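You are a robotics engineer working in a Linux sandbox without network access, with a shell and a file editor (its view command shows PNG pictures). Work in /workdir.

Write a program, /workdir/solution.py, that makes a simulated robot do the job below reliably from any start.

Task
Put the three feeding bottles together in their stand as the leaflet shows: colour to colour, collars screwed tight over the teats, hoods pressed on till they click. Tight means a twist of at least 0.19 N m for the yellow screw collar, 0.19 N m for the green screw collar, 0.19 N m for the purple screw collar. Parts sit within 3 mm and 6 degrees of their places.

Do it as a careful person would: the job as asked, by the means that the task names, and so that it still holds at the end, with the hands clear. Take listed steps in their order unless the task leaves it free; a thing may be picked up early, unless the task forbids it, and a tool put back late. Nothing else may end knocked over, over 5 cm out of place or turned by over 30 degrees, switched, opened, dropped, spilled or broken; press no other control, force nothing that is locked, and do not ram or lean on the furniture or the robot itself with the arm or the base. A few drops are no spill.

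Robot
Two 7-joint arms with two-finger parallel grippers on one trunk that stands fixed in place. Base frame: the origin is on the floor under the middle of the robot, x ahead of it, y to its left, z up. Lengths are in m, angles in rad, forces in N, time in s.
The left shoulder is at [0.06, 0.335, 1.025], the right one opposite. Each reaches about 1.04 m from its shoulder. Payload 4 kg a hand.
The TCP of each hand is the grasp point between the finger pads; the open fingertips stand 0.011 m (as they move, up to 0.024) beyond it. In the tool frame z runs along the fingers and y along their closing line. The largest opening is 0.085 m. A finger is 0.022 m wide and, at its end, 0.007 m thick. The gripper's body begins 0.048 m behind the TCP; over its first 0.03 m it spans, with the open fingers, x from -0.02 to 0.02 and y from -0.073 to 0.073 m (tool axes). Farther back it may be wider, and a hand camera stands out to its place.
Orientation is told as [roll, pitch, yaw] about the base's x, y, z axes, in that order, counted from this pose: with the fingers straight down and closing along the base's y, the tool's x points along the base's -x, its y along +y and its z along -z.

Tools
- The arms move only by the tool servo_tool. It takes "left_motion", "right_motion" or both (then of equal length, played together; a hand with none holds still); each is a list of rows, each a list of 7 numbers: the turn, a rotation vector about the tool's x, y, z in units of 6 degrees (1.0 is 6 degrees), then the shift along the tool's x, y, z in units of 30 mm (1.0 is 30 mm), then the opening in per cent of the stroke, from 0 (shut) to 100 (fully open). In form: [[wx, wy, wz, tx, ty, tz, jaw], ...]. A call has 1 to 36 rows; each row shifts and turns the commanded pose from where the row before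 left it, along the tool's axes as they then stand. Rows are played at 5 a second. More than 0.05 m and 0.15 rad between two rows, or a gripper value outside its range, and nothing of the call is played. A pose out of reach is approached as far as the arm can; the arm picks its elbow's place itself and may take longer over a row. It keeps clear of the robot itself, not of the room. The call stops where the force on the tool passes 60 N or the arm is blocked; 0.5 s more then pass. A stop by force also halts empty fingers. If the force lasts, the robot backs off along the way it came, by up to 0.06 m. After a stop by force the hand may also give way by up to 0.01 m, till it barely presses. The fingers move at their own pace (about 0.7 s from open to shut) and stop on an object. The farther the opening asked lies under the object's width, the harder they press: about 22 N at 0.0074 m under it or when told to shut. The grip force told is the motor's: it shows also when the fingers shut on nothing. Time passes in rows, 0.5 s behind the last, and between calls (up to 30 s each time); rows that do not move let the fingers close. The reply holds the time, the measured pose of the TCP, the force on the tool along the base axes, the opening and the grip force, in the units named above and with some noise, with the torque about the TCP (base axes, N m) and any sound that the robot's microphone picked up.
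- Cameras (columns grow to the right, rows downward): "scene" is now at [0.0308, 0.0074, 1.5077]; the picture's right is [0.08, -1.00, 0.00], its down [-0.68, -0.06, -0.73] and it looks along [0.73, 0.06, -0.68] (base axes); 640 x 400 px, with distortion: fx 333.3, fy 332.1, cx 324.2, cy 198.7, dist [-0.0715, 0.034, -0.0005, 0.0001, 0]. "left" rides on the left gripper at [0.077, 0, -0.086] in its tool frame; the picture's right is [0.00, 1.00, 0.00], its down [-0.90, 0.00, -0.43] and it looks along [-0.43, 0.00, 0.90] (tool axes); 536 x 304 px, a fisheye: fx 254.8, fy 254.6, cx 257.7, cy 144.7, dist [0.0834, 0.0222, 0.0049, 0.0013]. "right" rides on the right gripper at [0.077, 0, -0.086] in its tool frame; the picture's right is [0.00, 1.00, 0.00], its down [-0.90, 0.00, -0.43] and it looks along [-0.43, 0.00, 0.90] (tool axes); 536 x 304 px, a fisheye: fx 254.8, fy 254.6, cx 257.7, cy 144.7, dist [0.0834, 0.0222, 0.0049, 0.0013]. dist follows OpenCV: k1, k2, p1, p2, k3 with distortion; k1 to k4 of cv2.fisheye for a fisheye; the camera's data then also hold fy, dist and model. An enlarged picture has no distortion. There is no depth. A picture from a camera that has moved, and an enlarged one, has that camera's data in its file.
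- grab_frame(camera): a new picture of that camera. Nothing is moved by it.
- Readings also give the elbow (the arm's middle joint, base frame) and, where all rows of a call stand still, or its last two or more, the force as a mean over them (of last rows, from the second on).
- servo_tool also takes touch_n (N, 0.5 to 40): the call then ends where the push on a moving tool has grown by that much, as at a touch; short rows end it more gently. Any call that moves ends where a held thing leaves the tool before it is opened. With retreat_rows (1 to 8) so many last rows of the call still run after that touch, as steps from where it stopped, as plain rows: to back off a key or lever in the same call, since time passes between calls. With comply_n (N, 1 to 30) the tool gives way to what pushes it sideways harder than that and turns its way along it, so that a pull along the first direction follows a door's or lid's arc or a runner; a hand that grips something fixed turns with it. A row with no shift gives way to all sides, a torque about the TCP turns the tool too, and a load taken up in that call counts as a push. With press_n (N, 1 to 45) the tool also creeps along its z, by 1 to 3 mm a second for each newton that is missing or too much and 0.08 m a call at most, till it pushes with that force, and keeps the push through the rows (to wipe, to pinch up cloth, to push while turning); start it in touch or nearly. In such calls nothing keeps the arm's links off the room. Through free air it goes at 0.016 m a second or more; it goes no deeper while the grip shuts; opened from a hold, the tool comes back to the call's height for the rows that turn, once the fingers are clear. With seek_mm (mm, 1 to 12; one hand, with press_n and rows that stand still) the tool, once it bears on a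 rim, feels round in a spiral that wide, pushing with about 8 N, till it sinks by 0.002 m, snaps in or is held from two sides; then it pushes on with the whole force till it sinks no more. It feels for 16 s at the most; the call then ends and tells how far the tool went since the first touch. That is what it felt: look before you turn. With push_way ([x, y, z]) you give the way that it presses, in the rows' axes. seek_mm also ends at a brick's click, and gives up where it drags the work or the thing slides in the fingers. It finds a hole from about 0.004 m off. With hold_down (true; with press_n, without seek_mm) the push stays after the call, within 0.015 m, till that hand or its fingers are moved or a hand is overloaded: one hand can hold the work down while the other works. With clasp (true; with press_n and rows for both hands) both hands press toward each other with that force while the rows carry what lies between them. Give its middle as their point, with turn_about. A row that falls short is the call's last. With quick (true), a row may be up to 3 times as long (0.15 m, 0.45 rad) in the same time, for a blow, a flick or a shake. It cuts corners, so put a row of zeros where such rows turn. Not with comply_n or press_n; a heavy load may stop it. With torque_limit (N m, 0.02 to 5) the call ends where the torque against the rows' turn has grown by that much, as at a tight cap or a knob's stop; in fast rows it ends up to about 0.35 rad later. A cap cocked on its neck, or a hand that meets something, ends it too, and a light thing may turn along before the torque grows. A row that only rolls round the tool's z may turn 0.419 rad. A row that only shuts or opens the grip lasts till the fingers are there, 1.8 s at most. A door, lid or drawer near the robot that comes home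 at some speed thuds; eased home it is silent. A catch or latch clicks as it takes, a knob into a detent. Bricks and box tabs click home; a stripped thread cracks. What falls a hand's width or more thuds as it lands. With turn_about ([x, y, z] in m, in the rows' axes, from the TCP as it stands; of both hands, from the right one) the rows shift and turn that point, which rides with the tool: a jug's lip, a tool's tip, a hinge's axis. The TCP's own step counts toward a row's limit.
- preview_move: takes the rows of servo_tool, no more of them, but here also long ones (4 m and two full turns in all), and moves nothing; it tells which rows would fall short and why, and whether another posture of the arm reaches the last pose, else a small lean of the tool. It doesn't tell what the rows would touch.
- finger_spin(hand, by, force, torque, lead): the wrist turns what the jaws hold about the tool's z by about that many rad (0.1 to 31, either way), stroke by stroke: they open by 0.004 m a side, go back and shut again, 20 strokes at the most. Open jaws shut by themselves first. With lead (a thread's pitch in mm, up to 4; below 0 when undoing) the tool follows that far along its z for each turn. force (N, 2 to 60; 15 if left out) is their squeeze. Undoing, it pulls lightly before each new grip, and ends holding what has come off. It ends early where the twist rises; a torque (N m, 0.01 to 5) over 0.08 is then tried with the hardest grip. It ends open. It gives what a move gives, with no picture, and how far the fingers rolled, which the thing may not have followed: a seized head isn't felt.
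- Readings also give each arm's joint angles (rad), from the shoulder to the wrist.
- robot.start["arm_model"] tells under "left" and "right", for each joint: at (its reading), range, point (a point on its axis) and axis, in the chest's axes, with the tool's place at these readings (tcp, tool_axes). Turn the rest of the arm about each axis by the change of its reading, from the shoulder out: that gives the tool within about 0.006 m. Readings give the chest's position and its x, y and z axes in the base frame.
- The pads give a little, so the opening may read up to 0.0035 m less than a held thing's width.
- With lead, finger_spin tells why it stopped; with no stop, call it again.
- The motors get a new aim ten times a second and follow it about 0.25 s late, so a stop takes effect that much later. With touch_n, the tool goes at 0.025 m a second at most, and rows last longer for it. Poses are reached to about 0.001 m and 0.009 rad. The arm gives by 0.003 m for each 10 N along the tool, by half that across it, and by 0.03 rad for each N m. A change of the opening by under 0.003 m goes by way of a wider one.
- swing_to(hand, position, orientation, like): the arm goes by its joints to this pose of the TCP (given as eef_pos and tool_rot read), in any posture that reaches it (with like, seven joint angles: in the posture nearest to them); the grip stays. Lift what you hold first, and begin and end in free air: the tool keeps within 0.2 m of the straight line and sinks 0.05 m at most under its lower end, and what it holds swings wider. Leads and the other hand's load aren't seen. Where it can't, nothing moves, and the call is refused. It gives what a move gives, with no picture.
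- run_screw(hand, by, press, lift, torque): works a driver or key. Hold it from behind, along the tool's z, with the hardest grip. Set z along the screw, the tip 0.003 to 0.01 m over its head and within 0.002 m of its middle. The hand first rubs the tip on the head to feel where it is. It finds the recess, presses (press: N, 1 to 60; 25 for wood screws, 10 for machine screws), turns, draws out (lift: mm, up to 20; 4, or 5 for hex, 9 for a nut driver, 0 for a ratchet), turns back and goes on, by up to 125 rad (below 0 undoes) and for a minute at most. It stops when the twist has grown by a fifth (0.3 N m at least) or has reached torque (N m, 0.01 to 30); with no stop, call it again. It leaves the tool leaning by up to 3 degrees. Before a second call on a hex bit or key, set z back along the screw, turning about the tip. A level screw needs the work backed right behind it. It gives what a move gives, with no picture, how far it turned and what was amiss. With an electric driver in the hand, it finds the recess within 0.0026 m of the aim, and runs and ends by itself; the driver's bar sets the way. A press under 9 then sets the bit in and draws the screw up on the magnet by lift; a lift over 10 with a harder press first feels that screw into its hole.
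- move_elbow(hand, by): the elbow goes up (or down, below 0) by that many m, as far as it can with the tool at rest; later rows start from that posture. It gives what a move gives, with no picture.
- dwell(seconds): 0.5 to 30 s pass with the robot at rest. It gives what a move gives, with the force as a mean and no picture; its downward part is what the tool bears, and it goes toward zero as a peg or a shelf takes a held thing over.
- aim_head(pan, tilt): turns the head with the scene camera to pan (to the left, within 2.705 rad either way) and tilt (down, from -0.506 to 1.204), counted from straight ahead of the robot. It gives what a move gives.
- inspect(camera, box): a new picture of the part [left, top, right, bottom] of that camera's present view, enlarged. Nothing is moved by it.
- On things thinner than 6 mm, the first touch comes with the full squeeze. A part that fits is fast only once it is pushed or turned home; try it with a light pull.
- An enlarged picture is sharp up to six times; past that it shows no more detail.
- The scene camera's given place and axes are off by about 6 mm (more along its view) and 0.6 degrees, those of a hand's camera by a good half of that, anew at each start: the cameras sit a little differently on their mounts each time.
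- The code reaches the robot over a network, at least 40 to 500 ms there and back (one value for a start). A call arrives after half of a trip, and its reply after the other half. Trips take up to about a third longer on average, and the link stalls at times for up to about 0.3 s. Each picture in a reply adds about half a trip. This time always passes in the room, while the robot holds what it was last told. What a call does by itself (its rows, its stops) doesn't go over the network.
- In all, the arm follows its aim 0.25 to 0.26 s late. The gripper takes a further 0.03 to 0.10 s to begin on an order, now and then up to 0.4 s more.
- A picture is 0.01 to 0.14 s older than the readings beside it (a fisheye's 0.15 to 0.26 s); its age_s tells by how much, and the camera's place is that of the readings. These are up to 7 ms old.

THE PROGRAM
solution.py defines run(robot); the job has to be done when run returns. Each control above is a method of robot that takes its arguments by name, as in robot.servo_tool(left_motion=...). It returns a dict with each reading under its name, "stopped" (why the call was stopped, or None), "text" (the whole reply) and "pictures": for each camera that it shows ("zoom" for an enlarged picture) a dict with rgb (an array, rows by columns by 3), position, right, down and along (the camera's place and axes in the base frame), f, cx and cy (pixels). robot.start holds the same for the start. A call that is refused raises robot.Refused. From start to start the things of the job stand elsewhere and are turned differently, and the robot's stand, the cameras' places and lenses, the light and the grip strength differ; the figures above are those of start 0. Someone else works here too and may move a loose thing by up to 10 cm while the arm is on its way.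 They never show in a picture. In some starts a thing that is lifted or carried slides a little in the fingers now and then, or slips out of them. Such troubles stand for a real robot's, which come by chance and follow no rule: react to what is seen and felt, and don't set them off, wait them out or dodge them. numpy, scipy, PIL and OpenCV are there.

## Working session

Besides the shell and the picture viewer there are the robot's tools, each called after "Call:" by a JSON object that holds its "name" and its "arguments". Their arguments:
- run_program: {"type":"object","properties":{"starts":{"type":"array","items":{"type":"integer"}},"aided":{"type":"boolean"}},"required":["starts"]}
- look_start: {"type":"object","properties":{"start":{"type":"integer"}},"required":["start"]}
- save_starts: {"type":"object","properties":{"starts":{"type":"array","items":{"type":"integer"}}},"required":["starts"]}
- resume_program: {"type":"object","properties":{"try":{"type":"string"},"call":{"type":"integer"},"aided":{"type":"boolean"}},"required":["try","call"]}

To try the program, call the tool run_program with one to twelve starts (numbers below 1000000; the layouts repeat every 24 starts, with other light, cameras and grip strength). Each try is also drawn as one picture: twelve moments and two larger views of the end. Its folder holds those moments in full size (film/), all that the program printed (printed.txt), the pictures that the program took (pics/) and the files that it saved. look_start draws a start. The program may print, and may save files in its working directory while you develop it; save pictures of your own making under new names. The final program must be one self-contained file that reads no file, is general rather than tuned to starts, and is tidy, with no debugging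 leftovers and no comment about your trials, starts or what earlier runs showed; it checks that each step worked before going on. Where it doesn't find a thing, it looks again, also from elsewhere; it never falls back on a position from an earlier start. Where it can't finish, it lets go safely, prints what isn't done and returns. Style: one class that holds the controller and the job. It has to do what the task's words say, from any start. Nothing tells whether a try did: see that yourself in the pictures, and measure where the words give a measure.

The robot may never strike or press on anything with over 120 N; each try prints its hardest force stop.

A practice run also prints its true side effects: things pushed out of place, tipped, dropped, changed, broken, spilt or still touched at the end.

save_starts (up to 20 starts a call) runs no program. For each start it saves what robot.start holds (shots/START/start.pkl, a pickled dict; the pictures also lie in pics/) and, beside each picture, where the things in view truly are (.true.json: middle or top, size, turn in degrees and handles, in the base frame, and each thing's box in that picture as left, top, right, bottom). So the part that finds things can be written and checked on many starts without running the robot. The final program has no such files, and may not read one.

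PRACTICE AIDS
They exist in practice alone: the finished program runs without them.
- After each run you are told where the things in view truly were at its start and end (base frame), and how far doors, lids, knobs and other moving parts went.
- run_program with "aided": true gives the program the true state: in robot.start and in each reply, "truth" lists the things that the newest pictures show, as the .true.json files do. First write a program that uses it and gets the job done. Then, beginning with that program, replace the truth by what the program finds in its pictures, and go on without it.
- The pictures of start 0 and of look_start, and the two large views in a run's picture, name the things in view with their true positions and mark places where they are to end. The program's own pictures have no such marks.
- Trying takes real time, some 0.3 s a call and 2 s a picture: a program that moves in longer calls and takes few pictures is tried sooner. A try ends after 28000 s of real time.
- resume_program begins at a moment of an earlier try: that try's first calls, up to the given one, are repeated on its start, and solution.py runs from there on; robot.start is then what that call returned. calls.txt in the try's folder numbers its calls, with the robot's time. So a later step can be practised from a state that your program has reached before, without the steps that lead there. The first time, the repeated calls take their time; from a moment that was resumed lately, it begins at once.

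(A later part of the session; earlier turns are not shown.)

```bash
cd /workdir; cat src/e_job.py src/f_tail.py; cat dev/spy.py dev/real.py dev/topple.py
```

```text
    # ---------------------------------------------------------------- handling

    def observe(self, hand, target, like, slants=(0, 26)):
        """Takes the hand to where its camera has a good view of the target."""
        self.travel(hand, self.plan_view(hand, target, TRAVEL_HEIGHT, slants, (8, 32), like)[0], rest=3)

    def lower(self, hand, pose, rest=0):
        """Comes down on the pose from above, stopping at any touch; tells whether it got there."""
        here = self.pose(hand)
        way = [step for step in self.climb(hand, pose)[::-1] if step[2] < here[2] + 0.005]
        if np.abs(here - (way + [pose])[0]).max() > 0.01 and here[2] > self.table + TRAVEL_HEIGHT - 0.01:
            self.go(hand, way.pop(0) if way else pose)
        return self.move(hand, *way, pose, step=0.02, rest=rest, touch_n=4)

    def withdraw(self, hand, straight=0.03):
        """Takes the hand up from among the things, at first without turning it."""
        if self.pose(hand)[2] < self.table + TRAVEL_HEIGHT - straight:
            self.shift(hand, straight * UP)
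        if self.climb(hand, self.pose(hand)):
            self.go(hand, *self.climb(hand, self.pose(hand)), step=0.025)

    def expect(self, hand, part):
        """Makes sure that a loose part is still where it was; if it is not, its place is unknown from now on."""
        if not self.locate(hand, part):
            self.forget(part)
            raise RuntimeError(f"the {named(part)} is no longer where it was")

    def pick(self, hand, part, like, planner):
        """Takes a loose part, by the plan that the planner makes once its place is measured; returns that plan."""
        shape = PARTS[part.kind]
        self.jaw[hand], part.level = shape.opening, False
        self.observe(hand, middle(part), like, (22, 34) if part.kind == "bottle" and not has_fallen(part) else (0, 26))
        self.expect(hand, part)
        plan, seen = planner(), middle(part)
        self.require(np.isfinite(plan.cost), f"the {hand} hand cannot get at the {named(part)}")
        self.note(f"PICK {named(part)} {hand} cost {plan.cost:.1f} pick {plan.pick} put {plan.put}")
        over = 0.05 if has_fallen(part) else tallness(part.kind) - shape.pads[0] + 0.012
        arrived = self.lower(hand, lifted(plan.pick, over), rest=2)
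        self.expect(hand, part)
        self.require(apart(middle(part), seen) < 0.006, f"the {named(part)} has moved")
        pose = self.centred(hand, plan.pick + np.r_[middle(part) - seen, 0, 0])
        arrived = arrived and self.home_in(hand, pose, np.zeros(3), (0.011, 0))
        if not arrived or self.state[hand + "_contact_force"][2] > 2.5:
            side = np.sign(self.state[hand + "_torque"][:2] @ level(pose[3])[:2])
            part.rims.append((pose[3] + side * np.pi / 2, shape.opening / 2 + 0.002, 12))
            raise RuntimeError(f"a finger came down on something beside the {named(part)}")
        self.require(abs(self.set_jaw(hand, 0) - plan.width + 0.001) < 0.004, f"the fingers missed the {named(part)}")
        tcp, tool = self.frame(hand)
        self.held = SimpleNamespace(hand=hand, part=part, foot=(part.foot - tcp) @ tool, axis=part.axis @ tool)
        if not has_fallen(part):
            self.held.foot[1] = np.median(self.midway[hand])
            self.check_grip(standing=True)
        if part.level and not self.on_stand(part):
            self.vacated.append(part.foot.copy())
        self.withdraw(hand, 0.02)
        return plan

    def holding_pose(self, goal, heading):
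        """The pose in which the held part stands upright with its foot at the goal."""
        lean = np.arctan2(self.held.axis[0], -self.held.axis[2])
        return np.array([*goal - axes(heading, lean) @ self.held.foot, heading, lean])

    def insert(self, goal, heading):
        """Lowers the held part onto its seat, trying round about if it catches; tells whether it is on."""
        hand, kind = self.held.hand, self.held.part.kind
        entry, self.clicked = PARTS[kind].entry, False
        for offset in [0, 0, 0, *0.0013 * level(np.array([0, 3, 1, 4, 2, 5]) * np.pi / 3)]:
            self.check_grip()
            self.require(abs(self.held.axis[1]) < np.sin(4.5 * DEG), f"the {kind} has slid askew in the fingers")
            pose = self.holding_pose(goal + offset, heading)
            if abs(self.pose(hand)[4] - pose[4]) > 1.5 * DEG:
                self.go(hand, lifted(pose, entry + 0.014))
            if self.home_in(hand, pose, self.held.foot, (entry + 0.008, entry + 0.003)):
                touched = not self.shift(hand, -(entry + 0.008) * UP, step=0.0015, touch_n=3)
                self.note(f"INSERT {kind} gap {(self.held_part().foot - goal) * 1e3} force {self.state[hand + '_contact_force']}")
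                self.require(touched or self.clicked, f"there is nothing where the {kind} belongs")
                if self.press_home(hand, goal) if kind == "hood" else self.is_down(goal):
                    return True
            self.shift(hand, (goal[2] + entry + 0.016 - self.held_part().foot[2]) * UP, rest=2)
        return False

    def is_down(self, goal):
        """Whether the held part is at its seat's height, and not just pushed up in the fingers."""
        if self.held_part().foot[2] > goal[2] + 0.002:
            return False
        self.check_grip()
        return self.held_part().foot[2] < goal[2] + 0.0025

    def press_home(self, hand, goal):
        """Presses the held hood down until it clicks; tells whether it did."""
        for _ in range(6):
            if self.clicked or self.held_part().foot[2] < goal[2] - 0.003 or self.state[hand + "_contact_force"][2] > 25:
                break
            self.shift(hand, -0.002 * UP, rest=1)
        return self.clicked

    def let_go(self):
        hand, part = self.held.hand, self.held.part
        part.foot, part.axis, part.rims, self.held = self.held_part().foot, UP, [], None
        self.set_jaw(hand, PARTS[part.kind].opening)
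        self.withdraw(hand)

    def on_stand(self, part):
        return min(apart(middle(part), ring) for ring in self.rings.values()) < 0.05

    def free_places(self, part):
        """The places that parts were taken from and that have room for this one."""
        others = self.obstacles([part])
        return [place for place in self.vacated if self.clearance(place[None] + 0.005 * UP, others) > 0.03]

    def set_down(self, pose):
        """Takes the held part to a pose a little over the counter, lowers it until it touches and lets go."""
        hand = self.held.hand
        self.travel(hand, raised(hand, pose, self.table + TRAVEL_HEIGHT))
        body = hand_points(STROKE)
        room = placed(body[body[:, 2] < -0.05], pose)[:, 2].min() - self.table - TRAY_RIM
        if self.lower(hand, lifted(pose, max(-room, 0))) and room > 0.002:
            self.shift(hand, -min(room, 0.024) * UP, step=0.0015, touch_n=3)
        self.let_go()

    def put_down(self):
        """Stands the held part on the free place that is easiest to get at."""
        hand, part = self.held.hand, self.held.part
        self.check_grip()
        nearest, options = np.abs(LEANS - self.holding_pose(part.foot, 0.0)[4]).argmin(), []
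        for place in self.free_places(part) or [part.foot]:
            poses, costs = self.grasps(hand, part.kind, place, 0.02, [part])
            options.append((min(costs[nearest], 1e3) + apart(place, self.pose(hand)[:3]), place, poses[nearest, 3]))
        _, place, heading = min(options, key=lambda option: option[0])
        self.set_down(self.holding_pose(place + 0.012 * UP, heading))

    def seat(self, kind, colour):
        """Where the foot of that part belongs."""
        centre = self.stack(colour)[-1].foot if self.stack(colour) else self.rings[colour]
        return np.array([*centre[:2], self.table + HOLE_FLOOR + PARTS[kind].seat])

    def locate_seat(self, hand, colour, like):
        """Measures the ring of that colour, or the topmost part in it; looks again from elsewhere if need be."""
        for turn in (0, 1, -1, 0):
            top = self.stack(colour)[-1] if self.stack(colour) else None
            self.observe(hand, middle(top) if top else self.rings[colour], like + [0, 0, 0, turn, 0],
                         (22, 34) if top and top.kind == "bottle" else (0, 26))
            if self.locate(hand, top) if top else self.locate_ring(hand, colour):
                return
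            if turn == -1:
                self.find_stand(hand)
        if top and top.kind != "hood" and colour not in self.tight:
            self.forget(top)
        raise RuntimeError(f"the {colour} place in the stand does not look as it should")

    def fit(self, part, colour, plan):
        """Takes a loose part to its place in the stand."""
        hand, kind = plan.hand, part.kind
        self.jaw[hand] = PARTS[kind].opening
        self.locate_seat(hand, colour, plan.put)
        goal = self.seat(kind, colour)
        put = self.pick(hand, part, plan.pick, lambda: self.plan_carry(part, goal, self.stack(colour), [hand])).put
        self.travel(hand, raised(hand, put, self.table + TRAVEL_HEIGHT), rest=2)
        self.check_grip()
        over = self.holding_pose(goal + (PARTS[kind].entry + 0.02) * UP, put[3])
        self.require(self.lower(hand, over, rest=2) and self.insert(goal, put[3]),
                     f"the {named(part)} does not go onto its place")
        self.let_go()
        for turn in (0, 1):
            self.observe(hand, middle(part), put + [0, 0, 0, turn, 0], (22, 34) if kind == "bottle" else (12, 30))
            if self.is_seated(hand, part, goal) or kind == "hood":
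                self.fitted[kind, colour], part.level = part, True
                return
        self.forget(part)
        raise RuntimeError(f"the {named(part)} does not sit right")

    def set_aside(self, part):
        """Moves a standing part to a place left free by another one; tells whether there was a way to."""
        plans = [self.plan_carry(part, place, []) for place in self.free_places(part) if apart(place, part.foot) > 0.03]
        plan = min(plans, key=lambda plan: plan.cost, default=SimpleNamespace(cost=np.inf))
        if np.isfinite(plan.cost):
            self.pick(plan.hand, part, plan.pick, lambda: self.plan_carry(part, plan.goal, [], [plan.hand]))
            self.vacated = [place for place in self.vacated if apart(place, part.foot) > 0.02]
            self.put_down()
        return np.isfinite(plan.cost)

    def stand_up(self, part):
        """Turns a fallen part upright, or as far that way as one grip allows; tells whether there was a way to."""
        first = self.plan_righting(part)
        if np.isfinite(first.cost):
            hand = first.hand
            plan = self.pick(hand, part, first.pick, lambda: self.plan_righting(part, [hand]))
            self.note(f"RIGHTING {named(part)} tilt {tilt(part) / DEG:.0f} lean {plan.pick[4] / DEG:.0f} > {plan.put[4] / DEG:.0f} left {plan.left / DEG:.0f} cost {plan.cost:.0f}")
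            tool = axes(*plan.put[3:])
            lowest = (tool @ self.held.foot)[2] - underside(part.kind, tool @ self.held.axis)
            self.set_down(at_height(plan.put, plan.goal[2] - lowest + 0.012))
            self.go(hand, raised(hand, self.pose(hand) * [1, 1, 1, 1, 0], self.pose(hand)[2]))
            self.forget(part)
        return np.isfinite(first.cost)

    def make_room(self, part):
        """Stands a part in a free place; where no hand can get at it, does so with a neighbour that is in the way."""
        self.troubles += 1
        for each in sorted(self.loose(), key=lambda other: apart(middle(other), middle(part))):
            if apart(middle(each), middle(part)) < 0.12 and (self.stand_up if has_fallen(each) else self.set_aside)(each):
                return
        raise RuntimeError(f"no hand can get at the {named(part)}")

    # -------------------------------------------------------------- tightening

    def take_hold(self, hand, hold, bottle):
        """Comes down beside the bottle and grips it from the side, so that it cannot turn in the stand."""
        planned = bottle.foot.copy()
        self.require(self.move(hand, hold.back, step=0.02, rest=3, touch_n=4), "something is in the holding hand's way")
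        self.locate(hand, bottle)
        self.require(apart(bottle.foot, planned) < 0.008, f"the {named(bottle)} has moved")
        pose = self.centred(hand, hold.pose + np.r_[bottle.foot - planned, 0, 0])
        self.require(self.move(hand, pose, step=0.02, touch_n=3) and self.home_in(hand, pose, np.zeros(3), (0,))
                     and abs(self.set_jaw(hand, 0) - PARTS["bottle"].width) < 0.005,
                     f"the fingers missed the {named(bottle)}")

    def give_up_hold(self, hand, hold):
        self.set_jaw(hand, PARTS["bottle"].opening)
        back = at_height(hold.back, max(hold.back[2], self.pose(hand)[2]))
        self.go(hand, back, at_height(back, self.table + PARK_HEIGHT - 0.04), step=0.03)
        self.go(hand, self.level_hub(hand))
        self.swing(hand, self.hub(hand))
        self.park(hand)

    def twist(self, hand, centre):
        """The torque about the upright through the centre with which the hand was last resisted."""
        lever = self.frame(hand)[0] - centre
        return self.state[hand + "_torque"][2] + np.cross(lever, self.state[hand + "_contact_force"])[2]

    def screw(self, hand, plan, collar):
        """Turns the collar in strokes, and in small steps once it resists, until it is tight."""
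        shape, (first, last) = PARTS["collar"], plan.headings
        foot = np.array([*collar.foot[:2], self.table + HOLE_FLOOR + COLLAR_HOME])

        def gripping(heading):
            sunk = THREAD_PITCH * (first - heading) / (2 * np.pi)
            poses = grasp_poses(foot - np.multiply.outer(sunk, UP), (0.0, 0.013), shape.width, heading, plan.lean)
            return self.centred(hand, poses)

        def back_to(end):
            self.set_jaw(hand, shape.opening)
            start = self.pose(hand)[3]
            self.play(hand, gripping(np.linspace(start, end, int(abs(end - start) / 0.13) + 2)[1:]))

        self.require(self.lower(hand, lifted(gripping(plan.entry), 0.008)), "something is in the turning hand's way")
        down, twists = (-UP @ axes(first, plan.lean)).tolist(), []
        for count in range(int(3 * 2 * np.pi / (first - last))):
            back_to(first)
            self.home_in(hand, gripping(first), np.zeros(3), (0,))
            self.require(abs(self.set_jaw(hand, 0) - shape.width) < 0.005, f"the fingers missed the {named(collar)}")
            press = dict(press_n=5, push_way=down) if count * (first - last) < 1.5 * np.pi else {}
            self.play(hand, gripping(np.linspace(first, last, int((first - last) / 0.13) + 2)[1:]), torque_limit=0.15, **press)
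            resisted = self.state["stopped"] or self.twist(hand, foot) > 0.12
            while resisted and self.pose(hand)[3] > last - 5 * DEG:
                self.play(hand, [gripping(self.pose(hand)[3] - 3 * DEG)], rest=2)
                twists.append(self.twist(hand, foot))
                self.note(f"stroke {count} twist {twists[-1]:.2f}")
                if any(len(twists) >= steps and np.median(twists[-steps:]) > least for steps, least in TIGHT_TWISTS):
                    collar.foot[2] = foot[2]
                    return back_to(plan.entry)
        raise RuntimeError(f"the {named(collar)} does not get tight")

    def tighten(self, colour):
        """Screws a collar tight with one hand while the other holds its bottle."""
        collar, plan = self.fitted["collar", colour], self.plan_twist(colour)
        self.require(np.isfinite(plan.cost), f"the hands cannot both get at the {colour} bottle")
        hand, holder = plan.hand, OTHER[plan.hand]
        self.note(f"TIGHTEN {colour} {hand} cost {plan.cost:.1f} headings {np.degrees(plan.headings)} entry {plan.entry / DEG:.0f} lean {plan.lean / DEG:.0f}")
        for each in HANDS:
            self.park(each)
        self.jaw[hand], self.jaw[holder] = PARTS["collar"].opening, PARTS["bottle"].opening
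        self.go(holder, self.hub(holder))
        self.swing(holder, self.level_hub(holder), flipped=True)
        try:
            self.go(holder, at_height(plan.hold.back, self.table + PARK_HEIGHT - 0.04), lifted(plan.hold.back, 0.09))
            self.take_hold(holder, plan.hold, self.fitted["bottle", colour])
            over = grasp_poses(collar.foot, (0.0, 0.013), PARTS["collar"].width, plan.entry, plan.lean)
            self.go(hand, self.hub(hand), raised(hand, over, self.table + TRAVEL_HEIGHT), rest=3)
            self.require(self.locate(hand, collar), f"the {named(collar)} is not to be seen on its bottle")
            self.screw(hand, plan, collar)
            self.tight.add(colour)
        finally:
            self.clear(hand)
            self.park(hand)
            self.give_up_hold(holder, plan.hold)

    # --------------------------------------------------------------------- job

    def loose(self, kinds=KINDS):
        return [part for part in self.parts
                if part.kind in kinds and not any(part is other for other in self.fitted.values())]

    def choose(self, kind):
        """The next part of this kind, its colour and its plan: the farthest one that is easy, else the easiest."""
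        options = []
        for part in sorted(self.loose([kind]), key=lambda part: (has_fallen(part), -part.foot[0])):
            for colour in COLOURS:
                if (kind, colour) in self.ready() and part.colour in (colour, None):
                    plan = self.plan_carry(part, self.seat(kind, colour), self.stack(colour))
                    plan.cost = np.inf if has_fallen(part) else plan.cost
                    options.append((part, colour, plan))
            if any(plan.cost < 8 for _, _, plan in options):
                break
        return min(options[::-1], key=lambda option: option[2].cost)

    def walled_in(self, part):
        """Whether the part will be hard to take once the parts before it stand in the stand."""
        if has_fallen(part) or min(apart(part.foot, ring) for ring in self.rings.values()) > 0.16:
            return False
        earlier = KINDS[:KINDS.index(part.kind)]
        present = self.parts
        self.parts = self.loose(KINDS[KINDS.index(part.kind):]) + [
            SimpleNamespace(kind=kind, foot=self.seat(kind, colour), axis=UP) for kind in earlier for colour in COLOURS]
        cost = min(self.grasps(hand, part.kind, part.foot, 0.02, [part])[1].min() for hand in HANDS)
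        self.parts = present
        return cost > 10

    def assemble(self, kind):
        """Fits one part of this kind, or clears the way for that."""
        for part in filter(self.on_stand, self.loose()):
            return self.make_room(part)
        if kind == "bottle" and self.fitted:
            for part in filter(self.walled_in, self.loose(KINDS[1:])):
                self.set_aside(part)
        part, colour, plan = self.choose(kind)
        self.note(f"FIT {colour} {kind} {plan.hand} cost {plan.cost:.1f} pick {plan.pick} put {plan.put}")
        if np.isfinite(plan.cost):
            self.fit(part, colour, plan)
        else:
            self.make_room(part)

    def to_do(self):
        """The steps that are left, in their order, each with its colour."""
        done = {*self.fitted, *(("tightening", colour) for colour in self.tight)}
        return [step for step in product((*KINDS[:3], "tightening", KINDS[3]), COLOURS) if step not in done]

    def ready(self):
        """The steps that are next for their bottle and have their part at hand."""
        at_hand = {(part.kind, colour) for part in self.loose() for colour in COLOURS if part.colour in (colour, None)}
        first = {colour: step for step, colour in self.to_do()[::-1]}
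        return [(step, colour) for step, colour in self.to_do()
                if first[colour] == step and (step == "tightening" or (step, colour) in at_hand)]

    def get_ready(self):
        """Lifts both hands and turns their cameras to the front."""
        for hand in HANDS:
            start, hub = self.pose(hand), self.hub(hand)
            up = at_height(start, max(start[2], self.table + PARK_HEIGHT))
            self.go(hand, up, np.r_[hub[:2], up[2:]], at_height(hub, up[2]))

    def clear(self, hand):
        """Leaves the hand empty, open and above the things."""
        if self.held and self.held.hand == hand:
            self.withdraw(hand)
            self.put_down()
        elif hand not in self.parked:
            if self.jaw[hand] == 0:
                self.set_jaw(hand, min(self.state[hand + "_opening"] + 0.012, STROKE))
            self.withdraw(hand)

    def advance(self):
        """Does the next step, after putting right what a failed one has left behind."""
        for hand in HANDS:
            self.clear(hand)
        if not self.calibrated:
            self.get_ready()
            self.survey()
        if self.missing() and not (self.searches and self.ready()):
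            self.search()
        elif self.ready()[0][0] == "tightening":
            self.tighten(self.ready()[0][1])
        else:
            self.assemble(self.ready()[0][0])

    def attempt(self, action):
        """Tells whether the action went through without trouble."""
        try:
            action()
        except (RuntimeError, self.robot.Refused) as trouble:
            self.troubles += 1
            print(f"Trouble: {trouble}.")
            return False
        return True

    def retire(self):
        for hand in HANDS:
            self.clear(hand)
        for hand in HANDS:
            self.park(hand)

    def run(self):
        while self.to_do() and (self.ready() or self.searches < 3) and self.troubles < MOST_TROUBLES:
            self.attempt(self.advance)
        any(self.attempt(self.retire) for _ in range(3))
        left = ", ".join(f"{colour} {step}" for step, colour in self.to_do())
        print(f"Not done: {left}." if left else "All three bottles are together: collars tight, hoods clicked on.")


def run(robot):
    BottleJob(robot).run()

# ---------------------------------------------------------------- development only
import json as _json, time as _time, builtins as _builtins, traceback as _tb
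np.set_printoptions(precision=4, suppress=True, linewidth=220)
_LOG = open('log.txt', 'w')
def log(*a): _builtins.print(*a, file=_LOG, flush=True)
def print(*a):
    _builtins.print(*a); log('PRINT', *a)
class Spy:
    """Logs every call; keeps the truth of each picture."""
    def __init__(s, robot):
        s.robot = robot; s.start = robot.start; s.Refused = robot.Refused; s.n = 0; s.truth = []; s.all = {}
        s.t0 = _time.time(); s.tf = open('truth.jsonl', 'w'); s.last = robot.start; s.keep(robot.start)
    def keep(s, r):
        tr = r.get('truth')
        if tr:
            if isinstance(tr, dict): tr = tr.get('things', tr)
            s.truth = tr
        if r.get('pictures'):
            s.tf.write(_json.dumps({'n': s.n, 'truth': tr or [], 'read': {k: v for k, v in s.last.items() if k.startswith(('left_', 'right_', 'clock'))}}, default=lambda o: np.asarray(o).tolist()) + '\n'); s.tf.flush()
    def __getattr__(s, name):
        f = getattr(s.robot, name)
        def call(**k):
            s.n += 1
            try: r = f(**k)
            except s.robot.Refused as e:
                log(f'#{s.n} {name} REFUSED {e}'); s.n -= 1; raise
            if 'left_eef_pos' in r: s.last = r
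            s.keep(r)
            hands = [h for h in ('left', 'right') if h + '_motion' in k or k.get('hand') == h]
            opt = {a: (np.round(b, 3).tolist() if not isinstance(b, (str, bool)) else b) for a, b in k.items() if 'motion' not in a and a != 'hand'}
            std = ('clock', 'left_', 'right_', 'chest', 'head')
            extra = [l[:150] for l in r['text'].split('\n') if not l.startswith(std) and 'joints allow' not in l and l != r.get('stopped') and l.strip()]
            if name in ('grab_frame', 'inspect'): log(f'#{s.n} {name} {opt}'); return r
            if name == 'preview_move': log(f'#{s.n} preview {hands} {extra}'); return r
            for h in hands or ['left', 'right']:
                R = Rotation.from_euler('xyz', r[h + '_tool_rot']).as_matrix() @ np.diag([-1., 1, -1])
                hd = np.degrees(np.arctan2(R[0, 1], -R[1, 1])); ln = np.degrees(np.arctan2(R[2, 0], -R[2, 2]))
                log(f"#{s.n} [{r['clock']:.1f}|{_time.time()-s.t0:.0f}] {name[:5]} {h[0]} n={len(k.get(h+'_motion', []))}", r[h + '_eef_pos'], f"h{hd:.1f} l{ln:.1f} r{np.degrees(R[2,1]):.1f}", 'F', r[h + '_contact_force'], 'T', r[h + '_torque'], 'o', r[h + '_opening'], 'g', r[h + '_gripper_force'], 'q', np.round(r[h + '_joint angles'], 2).tolist(), opt or '', (r['stopped'] or '')[:90], extra or '')
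            return r
        return call

HALF = {'bottle': .054, 'teat': .0221, 'collar': .0105, 'hood': .023}
def kind_of(n): return 'teat' if 'wide teat' in n else 'collar' if 'screw collar' in n else 'hood' if 'bottle hood' in n else 'bottle' if 'feeding bottle' in n and n.split()[0] in COLOURS else None
class Noted(BottleJob):
    def note(self, text, found=None):
        if found is not None and self.robot.truth:
            ts = [t for t in self.robot.truth if kind_of(t['name']) == found.kind and (found.kind == 'teat' or t['name'].split()[0] == found.colour)]
            t = min(ts, key=lambda t: np.linalg.norm(t['centre'] - middle(found)), default=None)
            text += ' | no truth' if t is None else f" | ERR {((found.foot + found.axis * HALF[found.kind] - t['centre']) * 1e3).round(1)} tilt {t.get('tilt')}"
        if found is not None:
            self.robot.tf.write(_json.dumps({'n': -self.robot.n, 'tag': dict(what=text.split()[0], kind=found.kind, colour=found.colour, foot=found.foot, axis=found.axis, mount=self.mount, white=self.white, table=self.table, rings=self.rings)}, default=lambda o: np.asarray(o).tolist()) + '\n'); self.robot.tf.flush()
        log('NOTE', re.sub(r'(\d\.\d)\d{2,3}(?=[ \]])', r'\1', text) if text.split()[0] in ('LOCATE', 'GRIP', 'SEATED', 'INSERT', 'RING') else text)
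import re
def run(robot):
    job = Noted(Spy(robot))
    try: MAIN(job)
    except Exception: print(_tb.format_exc()[-900:])
    print('clock', job.state['clock'], 'troubles', job.troubles)
def MAIN(job): job.run()
def MAIN(job):
    """plain drop tests: a part is turned over and let go; the job's own recovery has to stand it up again"""
    job.get_ready(); job.survey()
    rng = np.random.default_rng(int(job.rings['green'][0] * 1e5))
    gone = []; missing = job.missing
    def still_missing():
        m = missing()
        for g in gone:
            if g in m: m.remove(g)
        return m
    job.missing = still_missing
    for kind in ('teat', 'collar', 'hood', 'bottle', 'teat'):
        try:
            for h in HANDS: job.clear(h)
            parts = [p for p in job.loose([kind]) if not has_fallen(p)]
            plans = [(job.plan_carry(p, p.foot, []), p) for p in parts]
            plans = [a for a in plans if a[0].cost < 12]
            if not plans: continue
            plan, part = plans[rng.integers(len(plans))]; hand = plan.hand; key = (part.kind, part.colour)
            def steep():
                poses, cost = job.grasps(hand, kind, part.foot, 0.02, [part], part.rims); k = (cost - LEANS / DEG * (0.3 if kind in ('collar', 'hood') else 0)).argmin()
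                return SimpleNamespace(pick=poses[k], put=poses[k], cost=cost[k], width=PARTS[kind].width)
            plan = job.pick(hand, part, plan.pick, steep)
            puts, places, (cost, _, _) = job.righting_puts(hand, part)
            want = {'teat': 85, 'bottle': 80}.get(kind, 125)
            total = cost + (np.abs(puts[:, 4] - plan.pick[4]) / DEG - want) ** 2 / 10 + rng.uniform(0, 15, len(cost))
            total += strain(hand, np.linspace(raised(hand, plan.pick, job.table + TRAVEL_HEIGHT)[None] + 0 * puts, raised(hand, puts, job.table + TRAVEL_HEIGHT), 9)).max(0)
            put = puts[total.argmin()]; log('TOPPLE', kind, plan.pick, put, total.min())
            job.travel(hand, raised(hand, put, job.table + TRAVEL_HEIGHT)); job.lower(hand, lifted(put, 0.0 if kind == 'bottle' else 0.02))
            job.let_go(); job.go(hand, raised(hand, job.pose(hand) * [1, 1, 1, 1, 0], job.pose(hand)[2])); job.forget(part)
        except RuntimeError as e:
            log('PRINT setup trouble', e); job.attempt(lambda: [job.clear(h) for h in HANDS])
        story = []
        for k in range(5):
            t0 = job.troubles
            if not job.attempt(lambda: [job.clear(h) for h in HANDS]): break
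            if job.missing(): job.attempt(job.search)
            if job.missing(): story.append(f'lost {job.missing()}'); gone += job.missing()
            fallen = [p for p in job.loose() if has_fallen(p) or job.on_stand(p)]
            story.append([f'{p.kind} {tilt(p) / DEG:.0f}' for p in fallen])
            if not fallen: break
            job.attempt(lambda: job.make_room(fallen[0]))
        print('STORY', kind, story)
    job.attempt(job.retire)
```

```bash
cd /workdir; ls runs | tail -8; cat dev/L.py; grep -n "PRINT\|RIGHTING\|TOPPLE" runs/027_start3/log.txt | cut -c1-200 | head -40
```

```text
026_start39
026_start40
026_start41
026_start44
027_start1
027_start10
027_start3
027_start6
import sys,re,glob
"""L.py run [from to] : compact log"""
run=sys.argv[1]; a,b=(int(sys.argv[2]),int(sys.argv[3])) if len(sys.argv)>3 else (0,10**9); opts=sys.argv[4] if len(sys.argv)>4 else ''
n=0
for l in open(glob.glob(f'/workdir/runs/{run}*/log.txt')[0]):
    m=re.match(r'#(\d+)',l); n=int(m[1]) if m else n
    if not a<=n<=b: continue
    if 'q' not in opts: l=re.sub(r' q \[[^\]]*\]','',l)
    if 't' not in opts: l=re.sub(r' T \[[^\]]*\]','',l)
    if 'f' not in opts: l=re.sub(r' F \[[^\]]*\]','',l)
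    l=l.replace(', ',' ').replace('servo ','').replace("'",''); l=re.sub(r'(?<![0-9])0\.','.',l); l=re.sub(r'\|\d+\]',']',l); l=re.sub(r' +',' ',l)
    print(l.rstrip()[:260])
122:TOPPLE teat [0.5031 0.4338 0.9361 0.2193 0.    ] [ 0.4991  0.4433  0.9396 -1.1776  0.9774] 96.3053908357165
135:PRINT STORY teat [[]]
153:TOPPLE collar [ 0.4882 -0.2045  0.928  -0.9403  0.8378] [ 0.4899 -0.2204  0.9794 -1.8134 -1.2566] 25.972005981451005
179:NOTE RIGHTING yellow collar tilt 179 lean 48 > -72 left -60 cost 38
183:PRINT Trouble: the right hand did not get where it was sent.
187:PRINT Trouble: the right hand did not get where it was sent.
188:PRINT STORY collar [['collar 180']]
192:PRINT setup trouble the right hand did not get where it was sent
196:PRINT Trouble: the right hand did not get where it was sent.
200:PRINT Trouble: the right hand did not get where it was sent.
201:PRINT STORY hood []
205:PRINT setup trouble the right hand did not get where it was sent
209:PRINT Trouble: the right hand did not get where it was sent.
213:PRINT Trouble: the right hand did not get where it was sent.
214:PRINT STORY bottle []
218:PRINT setup trouble the right hand did not get where it was sent
222:PRINT Trouble: the right hand did not get where it was sent.
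226:PRINT Trouble: the right hand did not get where it was sent.
227:PRINT STORY teat []
231:PRINT Trouble: the right hand did not get where it was sent.
232:PRINT clock 312.9 troubles 10
```

```bash
cd /workdir; sed -n '165,200p' runs/027_start3/log.txt | sed -E 's/ F \[[^]]*\] T \[[^]]*\]//' | cut -c1-330
```

```text
NOTE FOUND yellow collar score 0.54 | ERR [-1.1 -0.8  0.2] tilt 180
#97 [249.7|285] servo r n=11 [0.4748, -0.2504, 1.1211] h73.0 l30.0 r-0.1 o 0.0681 g 0.1 q [-1.04, 0.35, -1.18, 1.55, -0.17, 1.25, 1.22]   
#98 inspect {'camera': 'right', 'box': [222, 137, 295, 209]}
NOTE LOCATE yellow collar moved [0.9 0.5 1.5] tilt 179.6 level False score 0.61 | ERR [-0.2 -0.2  1.7] tilt 180
NOTE PICK yellow collar right cost 37.7 pick [ 0.4798 -0.2463  0.9306  1.4477  0.8378] put [ 0.4848 -0.203   0.9794  2.3754 -1.2566]
#99 [253.1|290] servo r n=3 [0.4791, -0.2474, 1.1199] h82.8 l48.3 r-0.1 o 0.0681 g 0.0 q [-1.14, 0.59, -1.28, 1.59, -0.28, 1.21, 1.49]   
#100 [259.6|292] servo r n=10 [0.4803, -0.2446, 0.9814] h83.0 l48.0 r0.1 o 0.0681 g 0.0 q [-1.06, 0.78, -1.15, 1.83, -0.18, 0.87, 1.63] {'touch_n': 4}  
#101 inspect {'camera': 'right', 'box': [192, 154, 321, 283]}
NOTE LOCATE yellow collar moved [-0.4  0.5  -0.8] tilt 179.4 level False score 0.60 | ERR [-0.6  0.2  0.8] tilt 180
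#102 [262.6|295] servo r n=6 [0.4799, -0.2476, 0.9394] h83.0 l48.0 r0.1 o 0.0681 g 0.1 q [-1.03, 0.85, -1.1, 1.88, -0.14, 0.79, 1.67] {'touch_n': 4}  
#103 [263.8|296] servo r n=2 [0.4787, -0.2463, 0.9313] h83.0 l48.0 r0.1 o 0.0681 g 0.0 q [-1.03, 0.87, -1.1, 1.89, -0.14, 0.76, 1.68] {'touch_n': 4}  
#104 [269.4|302] servo r n=1 [0.4786, -0.2464, 0.9315] h82.9 l48.0 r0.2 o 0.0583 g 26.9 q [-1.03, 0.86, -1.1, 1.89, -0.14, 0.76, 1.68]   
#105 [270.6|305] servo r n=3 [0.4789, -0.2466, 0.9509] h83.0 l48.0 r0.2 o 0.0581 g 26.9 q [-1.04, 0.83, -1.12, 1.87, -0.15, 0.81, 1.66]   
#106 [274.4|309] servo r n=16 [0.4814, -0.2453, 1.1193] h83.3 l47.7 r-0.3 o 0.0567 g 27.1 q [-1.12, 0.6, -1.27, 1.57, -0.27, 1.22, 1.48]   
NOTE RIGHTING yellow collar tilt 179 lean 48 > -72 left -60 cost 38
#107 [279.8|314] servo r n=24 [0.4783, -0.3294, 1.2006] h-0.2 l5.0 r0.1 o 0.0567 g 26.7 q [-0.6, 0.31, -0.94, 1.11, 0.28, 1.75, -0.24]   
#108 [283.0|317] swing r n=0 [0.4798, -0.3303, 1.2007] h0.0 l5.2 r0.1 o 0.0567 g 27.0 q [-0.0, 0.2, -0.0, 1.13, 0.0, 1.71, 0.0] {'position': [0.48, -0.33, 1.2], 'orientation': [0.0, 0.087, 3.142], 'like': [0.013, 0.209, -0.0, 1.131, 0.001, 1.715, -0.013]}  
#109 [286.3|319] servo r n=36 [0.4804, -0.2953, 1.1795] h37.3 l-15.9 r0.2 o 0.0567 g 26.5 q [0.39, 0.48, 0.45, 0.87, -0.03, 2.05, 0.68]   ['right hand out of reach, approached as far as the arm can: row 12 (row 12: joint 6 at its end (1 is at the shoulder); short by 0.004 m and 0.07 rad)']
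PRINT Trouble: the right hand did not get where it was sent.
#110 inspect {'camera': 'right', 'box': [180, 125, 337, 283]}
NOTE GRIP collar SLID still [-2.0 -0.9  2.8] 0.36 slid [-1.7 -1.8   2.2] turned [-3.9  0.3 -4.4] 0.44 | ERR [-1.2  0.6  0.6] tilt 116
#111 [288.7|324] servo r n=30 [0.4807, -0.2957, 1.1782] h37.3 l-15.9 r0.1 o 0.0567 g 26.9 q [0.37, 0.48, 0.4, 0.87, -0.01, 2.05, 0.66]   ['right hand out of reach, approached as far as the arm can: row 1 (row 1: joint 6 at its end (1 is at the shoulder); short by 0.003 m and 0.07 rad)']
PRINT Trouble: the right hand did not get where it was sent.
PRINT STORY collar [['collar 180']]
#112 inspect {'camera': 'right', 'box': [180, 127, 334, 281]}
NOTE GRIP collar still [-0.4 -0.0  0.2] 0.44 slid [-0.3 -0.1  0.3] turned [-0.3 -0.9 -0.2] 0.44 | ERR [-1.   0.2  0.3] tilt 116
#113 [291.1|329] servo r n=30 [0.4797, -0.2946, 1.1772] h37.3 l-16.4 r0.2 o 0.0567 g 26.7 q [0.37, 0.48, 0.4, 0.87, -0.0, 2.05, 0.66]   ['right hand out of reach, approached as far as the arm can: row 1 (row 1: joint 6 at its end (1 is at the shoulder); short by 0.003 m and 0.07 rad)']
PRINT setup trouble the right hand did not get where it was sent
#114 inspect {'camera': 'right', 'box': [180, 127, 334, 281]}
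NOTE GRIP collar still [-0.0  0.0  0.3] 0.44 slid [-0.0  0.0   0.3] turned [0.3 0.1 0.3] 0.45 | ERR [-1.1  0.2  0.4] tilt 115
#115 [293.5|334] servo r n=30 [0.4798, -0.2946, 1.1761] h37.3 l-16.4 r0.2 o 0.0567 g 26.8 q [0.37, 0.48, 0.4, 0.87, -0.0, 2.05, 0.66]   ['right hand out of reach, approached as far as the arm can: row 1 (row 1: joint 6 at its end (1 is at the shoulder); short by 0.003 m and 0.07 rad)']
PRINT Trouble: the right hand did not get where it was sent.
#116 inspect {'camera': 'right', 'box': [180, 127, 334, 281]}
NOTE GRIP collar still [-0.3  0.3  0.2] 0.44 slid [-0.4  0.4  0.2] turned [0.4 0.4 0.4] 0.43 | ERR [-1.   0.2  0.3] tilt 115
#117 [296.0|338] servo r n=30 [0.4802, -0.2945, 1.175] h37.3 l-16.9 r0.3 o 0.0567 g 27.0 q [0.38, 0.48, 0.4, 0.87, 0.0, 2.05, 0.66]   ['right hand out of reach, approached as far as the arm can: row 1 (row 1: joint 6 at its end (1 is at the shoulder); short by 0.003 m and 0.07 rad)']
PRINT Trouble: the right hand did not get where it was sent.
```

```bash
cd /workdir; for s in 1 6; do echo == $s; grep -n "PRINT\|RIGHTING\|TOPPLE\|FOUND" runs/027_start$s/log.txt | tail -n +13 | cut -c1-170; done; cat dev/plan3.py dev/off.py
```

```text
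== 1
118:TOPPLE teat [0.6075 0.3682 0.9376 0.0606 0.2094] [0.6103 0.3549 0.9535 1.455  1.3963] 47.94850659243764
130:NOTE FOUND teat score 0.52 | ERR [ 0.5 -0.3 -0.6] tilt 112
131:PRINT Trouble: no hand can get at the teat.
132:PRINT Trouble: no hand can get at the teat.
133:PRINT Trouble: no hand can get at the teat.
134:PRINT Trouble: no hand can get at the teat.
135:PRINT Trouble: no hand can get at the teat.
136:PRINT STORY teat [['teat 113'], ['teat 113'], ['teat 113'], ['teat 113'], ['teat 113']]
154:TOPPLE collar [ 0.6227 -0.2981  0.9276  0.9475  0.8378] [ 0.6249 -0.2827  0.9791  1.8195 -1.2566] 22.255907426436274
166:NOTE FOUND purple collar score 0.47 | ERR [-0.1  0.9  1.1] tilt 162
167:PRINT Trouble: no hand can get at the teat.
168:PRINT Trouble: no hand can get at the teat.
169:PRINT Trouble: no hand can get at the teat.
170:PRINT Trouble: no hand can get at the teat.
171:PRINT Trouble: no hand can get at the teat.
172:PRINT STORY collar [['teat 113', 'collar 161'], ['teat 113', 'collar 161'], ['teat 113', 'collar 161'], ['teat 113', 'collar 161'], ['teat 113', 'collar 161']]
189:TOPPLE hood [ 0.7117 -0.3845  0.9306  0.4529  0.8378] [ 0.7179 -0.3818  0.9431 -0.4201  0.    ] 608.665932127918
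201:NOTE FOUND purple hood score 0.66 | ERR [1.3 1.1 0.1] tilt 179
202:PRINT Trouble: no hand can get at the teat.
203:PRINT Trouble: no hand can get at the teat.
204:PRINT Trouble: no hand can get at the teat.
205:PRINT Trouble: no hand can get at the teat.
206:PRINT Trouble: no hand can get at the teat.
207:PRINT STORY hood [['teat 113', 'collar 161', 'hood 178'], ['teat 113', 'collar 161', 'hood 178'], ['teat 113', 'collar 161', 'hood 178'], ['teat 113', 'collar 161', '
225:TOPPLE bottle [0.7002 0.3649 0.9808 1.0991 0.4189] [ 0.7083 -0.3768  0.972  -0.4791  1.3963] 71.19045842904175
233:PRINT setup trouble the left hand did not get where it was sent
247:NOTE RIGHTING teat tilt 112 lean -24 > 64 left 23 cost 11
261:NOTE FOUND teat score 0.60 | ERR [-0.6 -0.1  0.2] tilt 0
278:NOTE RIGHTING purple collar tilt 162 lean 32 > -72 left -58 cost 35
335:NOTE FOUND purple collar score 0.55 | ERR [ 0.7  0.7 -1.6] tilt 9
367:PRINT Trouble: the purple bottle is no longer where it was.
373:NOTE FOUND purple bottle score 0.41 | ERR [ 0.4  1.1 -3.5] tilt 90
387:NOTE RIGHTING purple bottle tilt 90 lean 40 > 32 left -81 cost 65
395:PRINT STORY bottle [['teat 113', 'collar 161', 'hood 178'], ['collar 161', 'hood 178'], ['hood 178'], ['hood 178'], ['hood 178', 'bottle 90']]
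413:TOPPLE teat [0.58   0.4835 0.9338 0.984  0.6283] [ 0.5769  0.4949  0.9367  2.3791 -0.8378] 13.167504014253716
436:NOTE FOUND teat score 0.44 | ERR [-0.7  0.9 -0.3] tilt 112
454:NOTE FOUND purple bottle score 0.29 | ERR [-148.2  298.7   28.9] tilt 90
469:NOTE RIGHTING purple hood tilt 178 lean 32 > 32 left -179 cost 96
481:NOTE FOUND purple hood score 0.64 | ERR [0.4 0.4 0. ] tilt 132
496:NOTE RIGHTING teat tilt 113 lean 40 > -48 left -23 cost 14
509:NOTE FOUND teat score 0.55 | ERR [-0.6  0.3  0.8] tilt 0
510:PRINT Trouble: no hand can get at the purple bottle.
511:PRINT Trouble: no hand can get at the purple bottle.
512:PRINT Trouble: no hand can get at the purple bottle.
513:PRINT STORY teat [['hood 178', 'teat 112', 'bottle 26'], ['teat 112', 'bottle 26', 'hood 132'], ['bottle 26', 'hood 132'], ['bottle 26', 'hood 132'], ['bottle 26', 'h
515:PRINT clock 1136.0 troubles 44
== 6
130:TOPPLE teat [ 0.4642  0.3035  0.9313 -0.0778  0.    ] [ 0.4589  0.3148  0.9786  2.0172 -1.2566] 52.32224856519482
229:PRINT STORY teat ["lost [('teat', None)]", []]
247:TOPPLE collar [ 0.5005  0.0005  0.9279 -1.3542  0.733 ] [ 0.4925 -0.009   0.9786 -2.7499 -1.2566] 27.363819181238174
307:PRINT STORY collar ["lost [('collar', 'green')]", []]
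325:TOPPLE hood [0.4471 0.1232 0.9262 0.7354 0.8378] [ 0.4583  0.2951  0.9786 -2.1716 -1.2566] 34.20247608096105
338:NOTE FOUND yellow hood score 0.74 | ERR [-0.8 -0.4 -0.4] tilt 180
354:NOTE RIGHTING yellow hood tilt 180 lean -56 > 80 left 43 cost 35
367:NOTE FOUND yellow hood score 0.72 | ERR [-0.  -0.2 -2.3] tilt 167
382:NOTE RIGHTING yellow hood tilt 166 lean 80 > -56 left -36 cost 29
394:NOTE FOUND yellow hood score 0.81 | ERR [ 0.8  1.  -0.4] tilt 180
409:NOTE RIGHTING yellow hood tilt 179 lean -56 > 80 left 43 cost 34
422:NOTE FOUND yellow hood score 0.76 | ERR [ 0.4 -0.4 -2.4] tilt 180
436:NOTE RIGHTING yellow hood tilt 179 lean 72 > -72 left -35 cost 40
449:NOTE FOUND yellow hood score 0.57 | ERR [-1.1  0.4 -0.4] tilt 0
450:PRINT STORY hood [['hood 179'], ['hood 166'], ['hood 179'], ['hood 179'], []]
467:TOPPLE bottle [ 0.6552  0.1508  0.9764 -0.3001  0.4189] [ 0.452   0.137   0.9718  1.6087 -0.9774] 19.357623811397772
479:NOTE FOUND green bottle score 0.45 | ERR [-0.5  1.1 -0.1] tilt 90
480:PRINT Trouble: no hand can get at the green bottle.
481:PRINT Trouble: no hand can get at the green bottle.
482:PRINT Trouble: no hand can get at the green bottle.
483:PRINT Trouble: no hand can get at the green bottle.
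484:PRINT Trouble: no hand can get at the green bottle.
485:PRINT STORY bottle [['bottle 90'], ['bottle 90'], ['bottle 90'], ['bottle 90'], ['bottle 90']]
502:TOPPLE teat [0.5179 0.5201 0.9371 0.3841 0.2094] [ 0.4914 -0.0094  0.9635 -2.7499 -1.117 ] 29.816506711817492
515:NOTE FOUND teat score 0.37 | ERR [-0.   0.3 -0.6] tilt 112
516:PRINT Trouble: no hand can get at the green bottle.
517:PRINT Trouble: no hand can get at the green bottle.
518:PRINT Trouble: no hand can get at the green bottle.
519:PRINT Trouble: no hand can get at the green bottle.
520:PRINT Trouble: no hand can get at the green bottle.
521:PRINT STORY teat [['bottle 90', 'teat 100'], ['bottle 90', 'teat 100'], ['bottle 90', 'teat 100'], ['bottle 90', 'teat 100'], ['bottle 90', 'teat 100']]
523:PRINT clock 1108.9 troubles 24
import os; os.environ['OMP_NUM_THREADS']='1'; os.environ['OPENBLAS_NUM_THREADS']='1'
exec(open('/workdir/dev/plan2.py').read().split("if __name__=='__main__':\n  for s in map(int,sys.argv[1:]):\n    j=world(s); out=[]; t0=time.time()\n    out.append")[0])
TILT={'bottle':[90],'teat':[112],'collar':[180,90],'hood':[180,127]}
for s in map(int,sys.argv[1:]):
    j=world(s); rng=np.random.default_rng(s); out=[]; t0=time.time(); n=0
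    for kind in KINDS:
        for c in COLOURS:
            part=[p for p in j.loose([kind]) if p.colour in (c,None)][0]; home=part.foot.copy(); j.vacated.append(home)
            if c!='purple':
              for _ in range(50):
                t=rng.choice(TILT[kind])*DEG; part.axis=np.cos(t)*UP+np.sin(t)*level(rng.uniform(0,6.28))
                mid=home+np.r_[rng.normal(0,.04,2),0]; part.foot=at_height(mid-part.axis*tallness(kind)/2,home[2]+underside(kind,part.axis))
                o=j.obstacles([part]); cyl=np.array(cylinders(part))
                if (np.hypot(*(cyl[:,None,:2]-o[None,:,:2]).transpose(2,0,1))-cyl[:,2:3]-o[:,2]).min()>0 and mid[0]>j.rings['green'][0]-.13: break
              p=j.plan_righting(part); n+=1
              out.append(f"{kind[0]}{t/DEG:.0f}:"+(f"{p.hand[0]}{p.pick[4]/DEG:.0f}>{p.put[4]/DEG:.0f}/{p.left/DEG:.0f}={p.cost:.0f}" if np.isfinite(p.cost) else 'NONE'))
            part.axis=UP; part.foot=j.seat(kind,c); j.fitted[kind,c]=part
    print(s,' '.join(out),f'{(time.time()-t0)/n:.1f}s',flush=True)
"""offline: the real perception code on logged pictures"""
import sys; sys.path.insert(0,'/workdir/dev'); sys.path.insert(0,'/workdir')
from data import *
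import types
for f in ('a_head','c_move','d_see','e_job'): SRC=globals().get('SRC','')+open(f'/workdir/src/{f}.py').read()
exec(SRC)
HALF = {'bottle': .054, 'teat': .0221, 'collar': .0105, 'hood': .023}
def kind_of(n): return 'teat' if 'wide teat' in n else 'collar' if 'screw collar' in n else 'hood' if 'bottle hood' in n else 'bottle' if 'feeding bottle' in n and n.split()[0] in COLOURS else None
class Off(BottleJob):
    def note(s,*a): s.notes.append(a)
    def __init__(s,d,tag=None):
        t=tag or d['tag']; super().__init__(SimpleNamespace(start=d['read'])); s.notes=[]
        s.mount={h:np.array(v) for h,v in t['mount'].items()}; s.white={h:np.array(v) for h,v in t['white'].items()}; s.table=t['table']; s.rings={c:np.array(v) for c,v in t['rings'].items()}
        lens=dict(d); lens['position']=np.array(d['position']); s.hand=hand=d['hand']; tcp,tool=s.frame(hand)
        s.view=SimpleNamespace(hand=hand,lens=lens,whole='dist' in d,turn=Rotation.from_matrix(np.array([d['right'],d['down'],d['along']]).T),tcp=tcp,tool=tool,edges=None,opening=d['read'][hand+'_opening'],rgb=np.float32(d['rgb']/s.white[hand]))
    def picture(s,*a): return s.view
def part_of(d):
    t=d['tag']; return SimpleNamespace(kind=t['kind'],colour=t['colour'],foot=np.array(t['foot']),axis=np.array(t['axis']),level=False,rims=[])
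def true_of(d,part):
    ts=[t for t in d['truth'] if kind_of(t['name'])==part.kind and (part.kind=='teat' or t['name'].split()[0]==part.colour)]
    return min(ts,key=lambda t:np.linalg.norm(t['centre']-middle(part)),default=None)
def draw(j,parts,img=None,scale=1):
    img=cv2.resize(np.ascontiguousarray(j.view.lens['rgb'][:,:,::-1]),None,fx=scale,fy=scale) if img is None else img
    for p,c in zip(parts,[(0,0,255),(255,0,0),(0,160,0)]):
        pts,_=outline(p.kind,p.foot,p.axis,j.eye(j.view)); pts=pts[~j.behind_fingers(j.view,pts)]
        for x,y in j.project(j.view,pts)*scale: cv2.circle(img,(int(x),int(y)),1,c,-1)
    return img
def sheet(imgs,cols,name='/workdir/view/b.png'):
    h,w=max(i.shape[0] for i in imgs),max(i.shape[1] for i in imgs); out=np.zeros((-(-len(imgs)//cols)*h,cols*w,3),np.uint8)
    for k,i in enumerate(imgs): out[k//cols*h:k//cols*h+i.shape[0],k%cols*w:k%cols*w+i.shape[1]]=i
    cv2.imwrite(name,out)
```

```bash
cd /workdir; cat dev/plan2.py | head -16; grep -h '"FOUND"' runs/027_start6/truth.jsonl | tail -2 | cut -c1-330;  grep -h '"FOUND"' runs/027_start1/truth.jsonl | sed -n 13p | cut -c1-330
```

```text
exec(open('/workdir/dev/plan1.py').read().split("if __name__")[0].replace("open('/workdir/src/c_move.py').read()","open('/workdir/src/c_move.py').read()+open('/workdir/src/d_see.py').read()+open('/workdir/src/e_job.py').read()").replace("'teat' in n","'wide teat' in n"))
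if __name__=='__main__':
  for s in map(int,sys.argv[1:]):
    j=world(s); out=[]; t0=time.time()
    out.append(str([len(j.calibration_poses(h)) for h in HANDS]))
    for kind in KINDS:
        for _ in COLOURS:
            if kind=='bottle' and j.fitted:
                for part in filter(j.walled_in,j.loose(KINDS[1:])):
                    others=j.obstacles([part]); spots=[v for v in j.vacated if j.clearance(v[None]+0.005*UP,others)>0.04]
                    p,spot=min([(j.plan_carry(part,v,[]),v) for v in spots],key=lambda a:a[0].cost)
                    out.append(f"<aside {part.kind} {p.cost:.0f}>")
                    if np.isfinite(p.cost): part.foot=spot.copy()
            part,c,p=j.choose(kind); goal=j.seat(kind,c); below=j.stack(c)
            v1=j.plan_view(p.hand,middle(part),TRAVEL_HEIGHT,(22,34) if kind=='bottle' else (0,26),(8,32),p.pick)[1]
            v2=j.plan_view(p.hand,middle(below[-1]) if below else j.rings[c],TRAVEL_HEIGHT,(22,34) if kind=='teat' else (0,26),(5,10),p.put)[1]
{"n": -331, "tag": {"what": "FOUND", "kind": "bottle", "colour": "green", "foot": [0.4924277428819901, 0.07429988471948812, 0.9279893938746131], "axis": [-0.09067983407805089, 0.9958797841038954, -0.0007894965203990786], "mount": {"left": [0.00019195150593942048, 0.0007619436614041478, -0.0014237553881964876, -0.0092024904135985
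{"n": -352, "tag": {"what": "FOUND", "kind": "teat", "colour": null, "foot": [0.5051383009465091, -0.0044629696579399514, 0.921332535078311], "axis": [-0.9114744999704728, -0.37115548306845647, -0.17736359065996998], "mount": {"left": [0.00019195150593942048, 0.0007619436614041478, -0.0014237553881964876, -0.00920249041359856, -
{"n": -71, "tag": {"what": "FOUND", "kind": "teat", "colour": null, "foot": [0.6112158294677958, 0.3700957808982641, 0.9260139877073917], "axis": [-0.0342516427948229, -0.9210234860585795, -0.3879981483130519], "mount": {"left": [-0.0004564911033357114, 1.3620464345309365e-06, -0.0020002663715676956, 0.004036225364154245, -0.001
```

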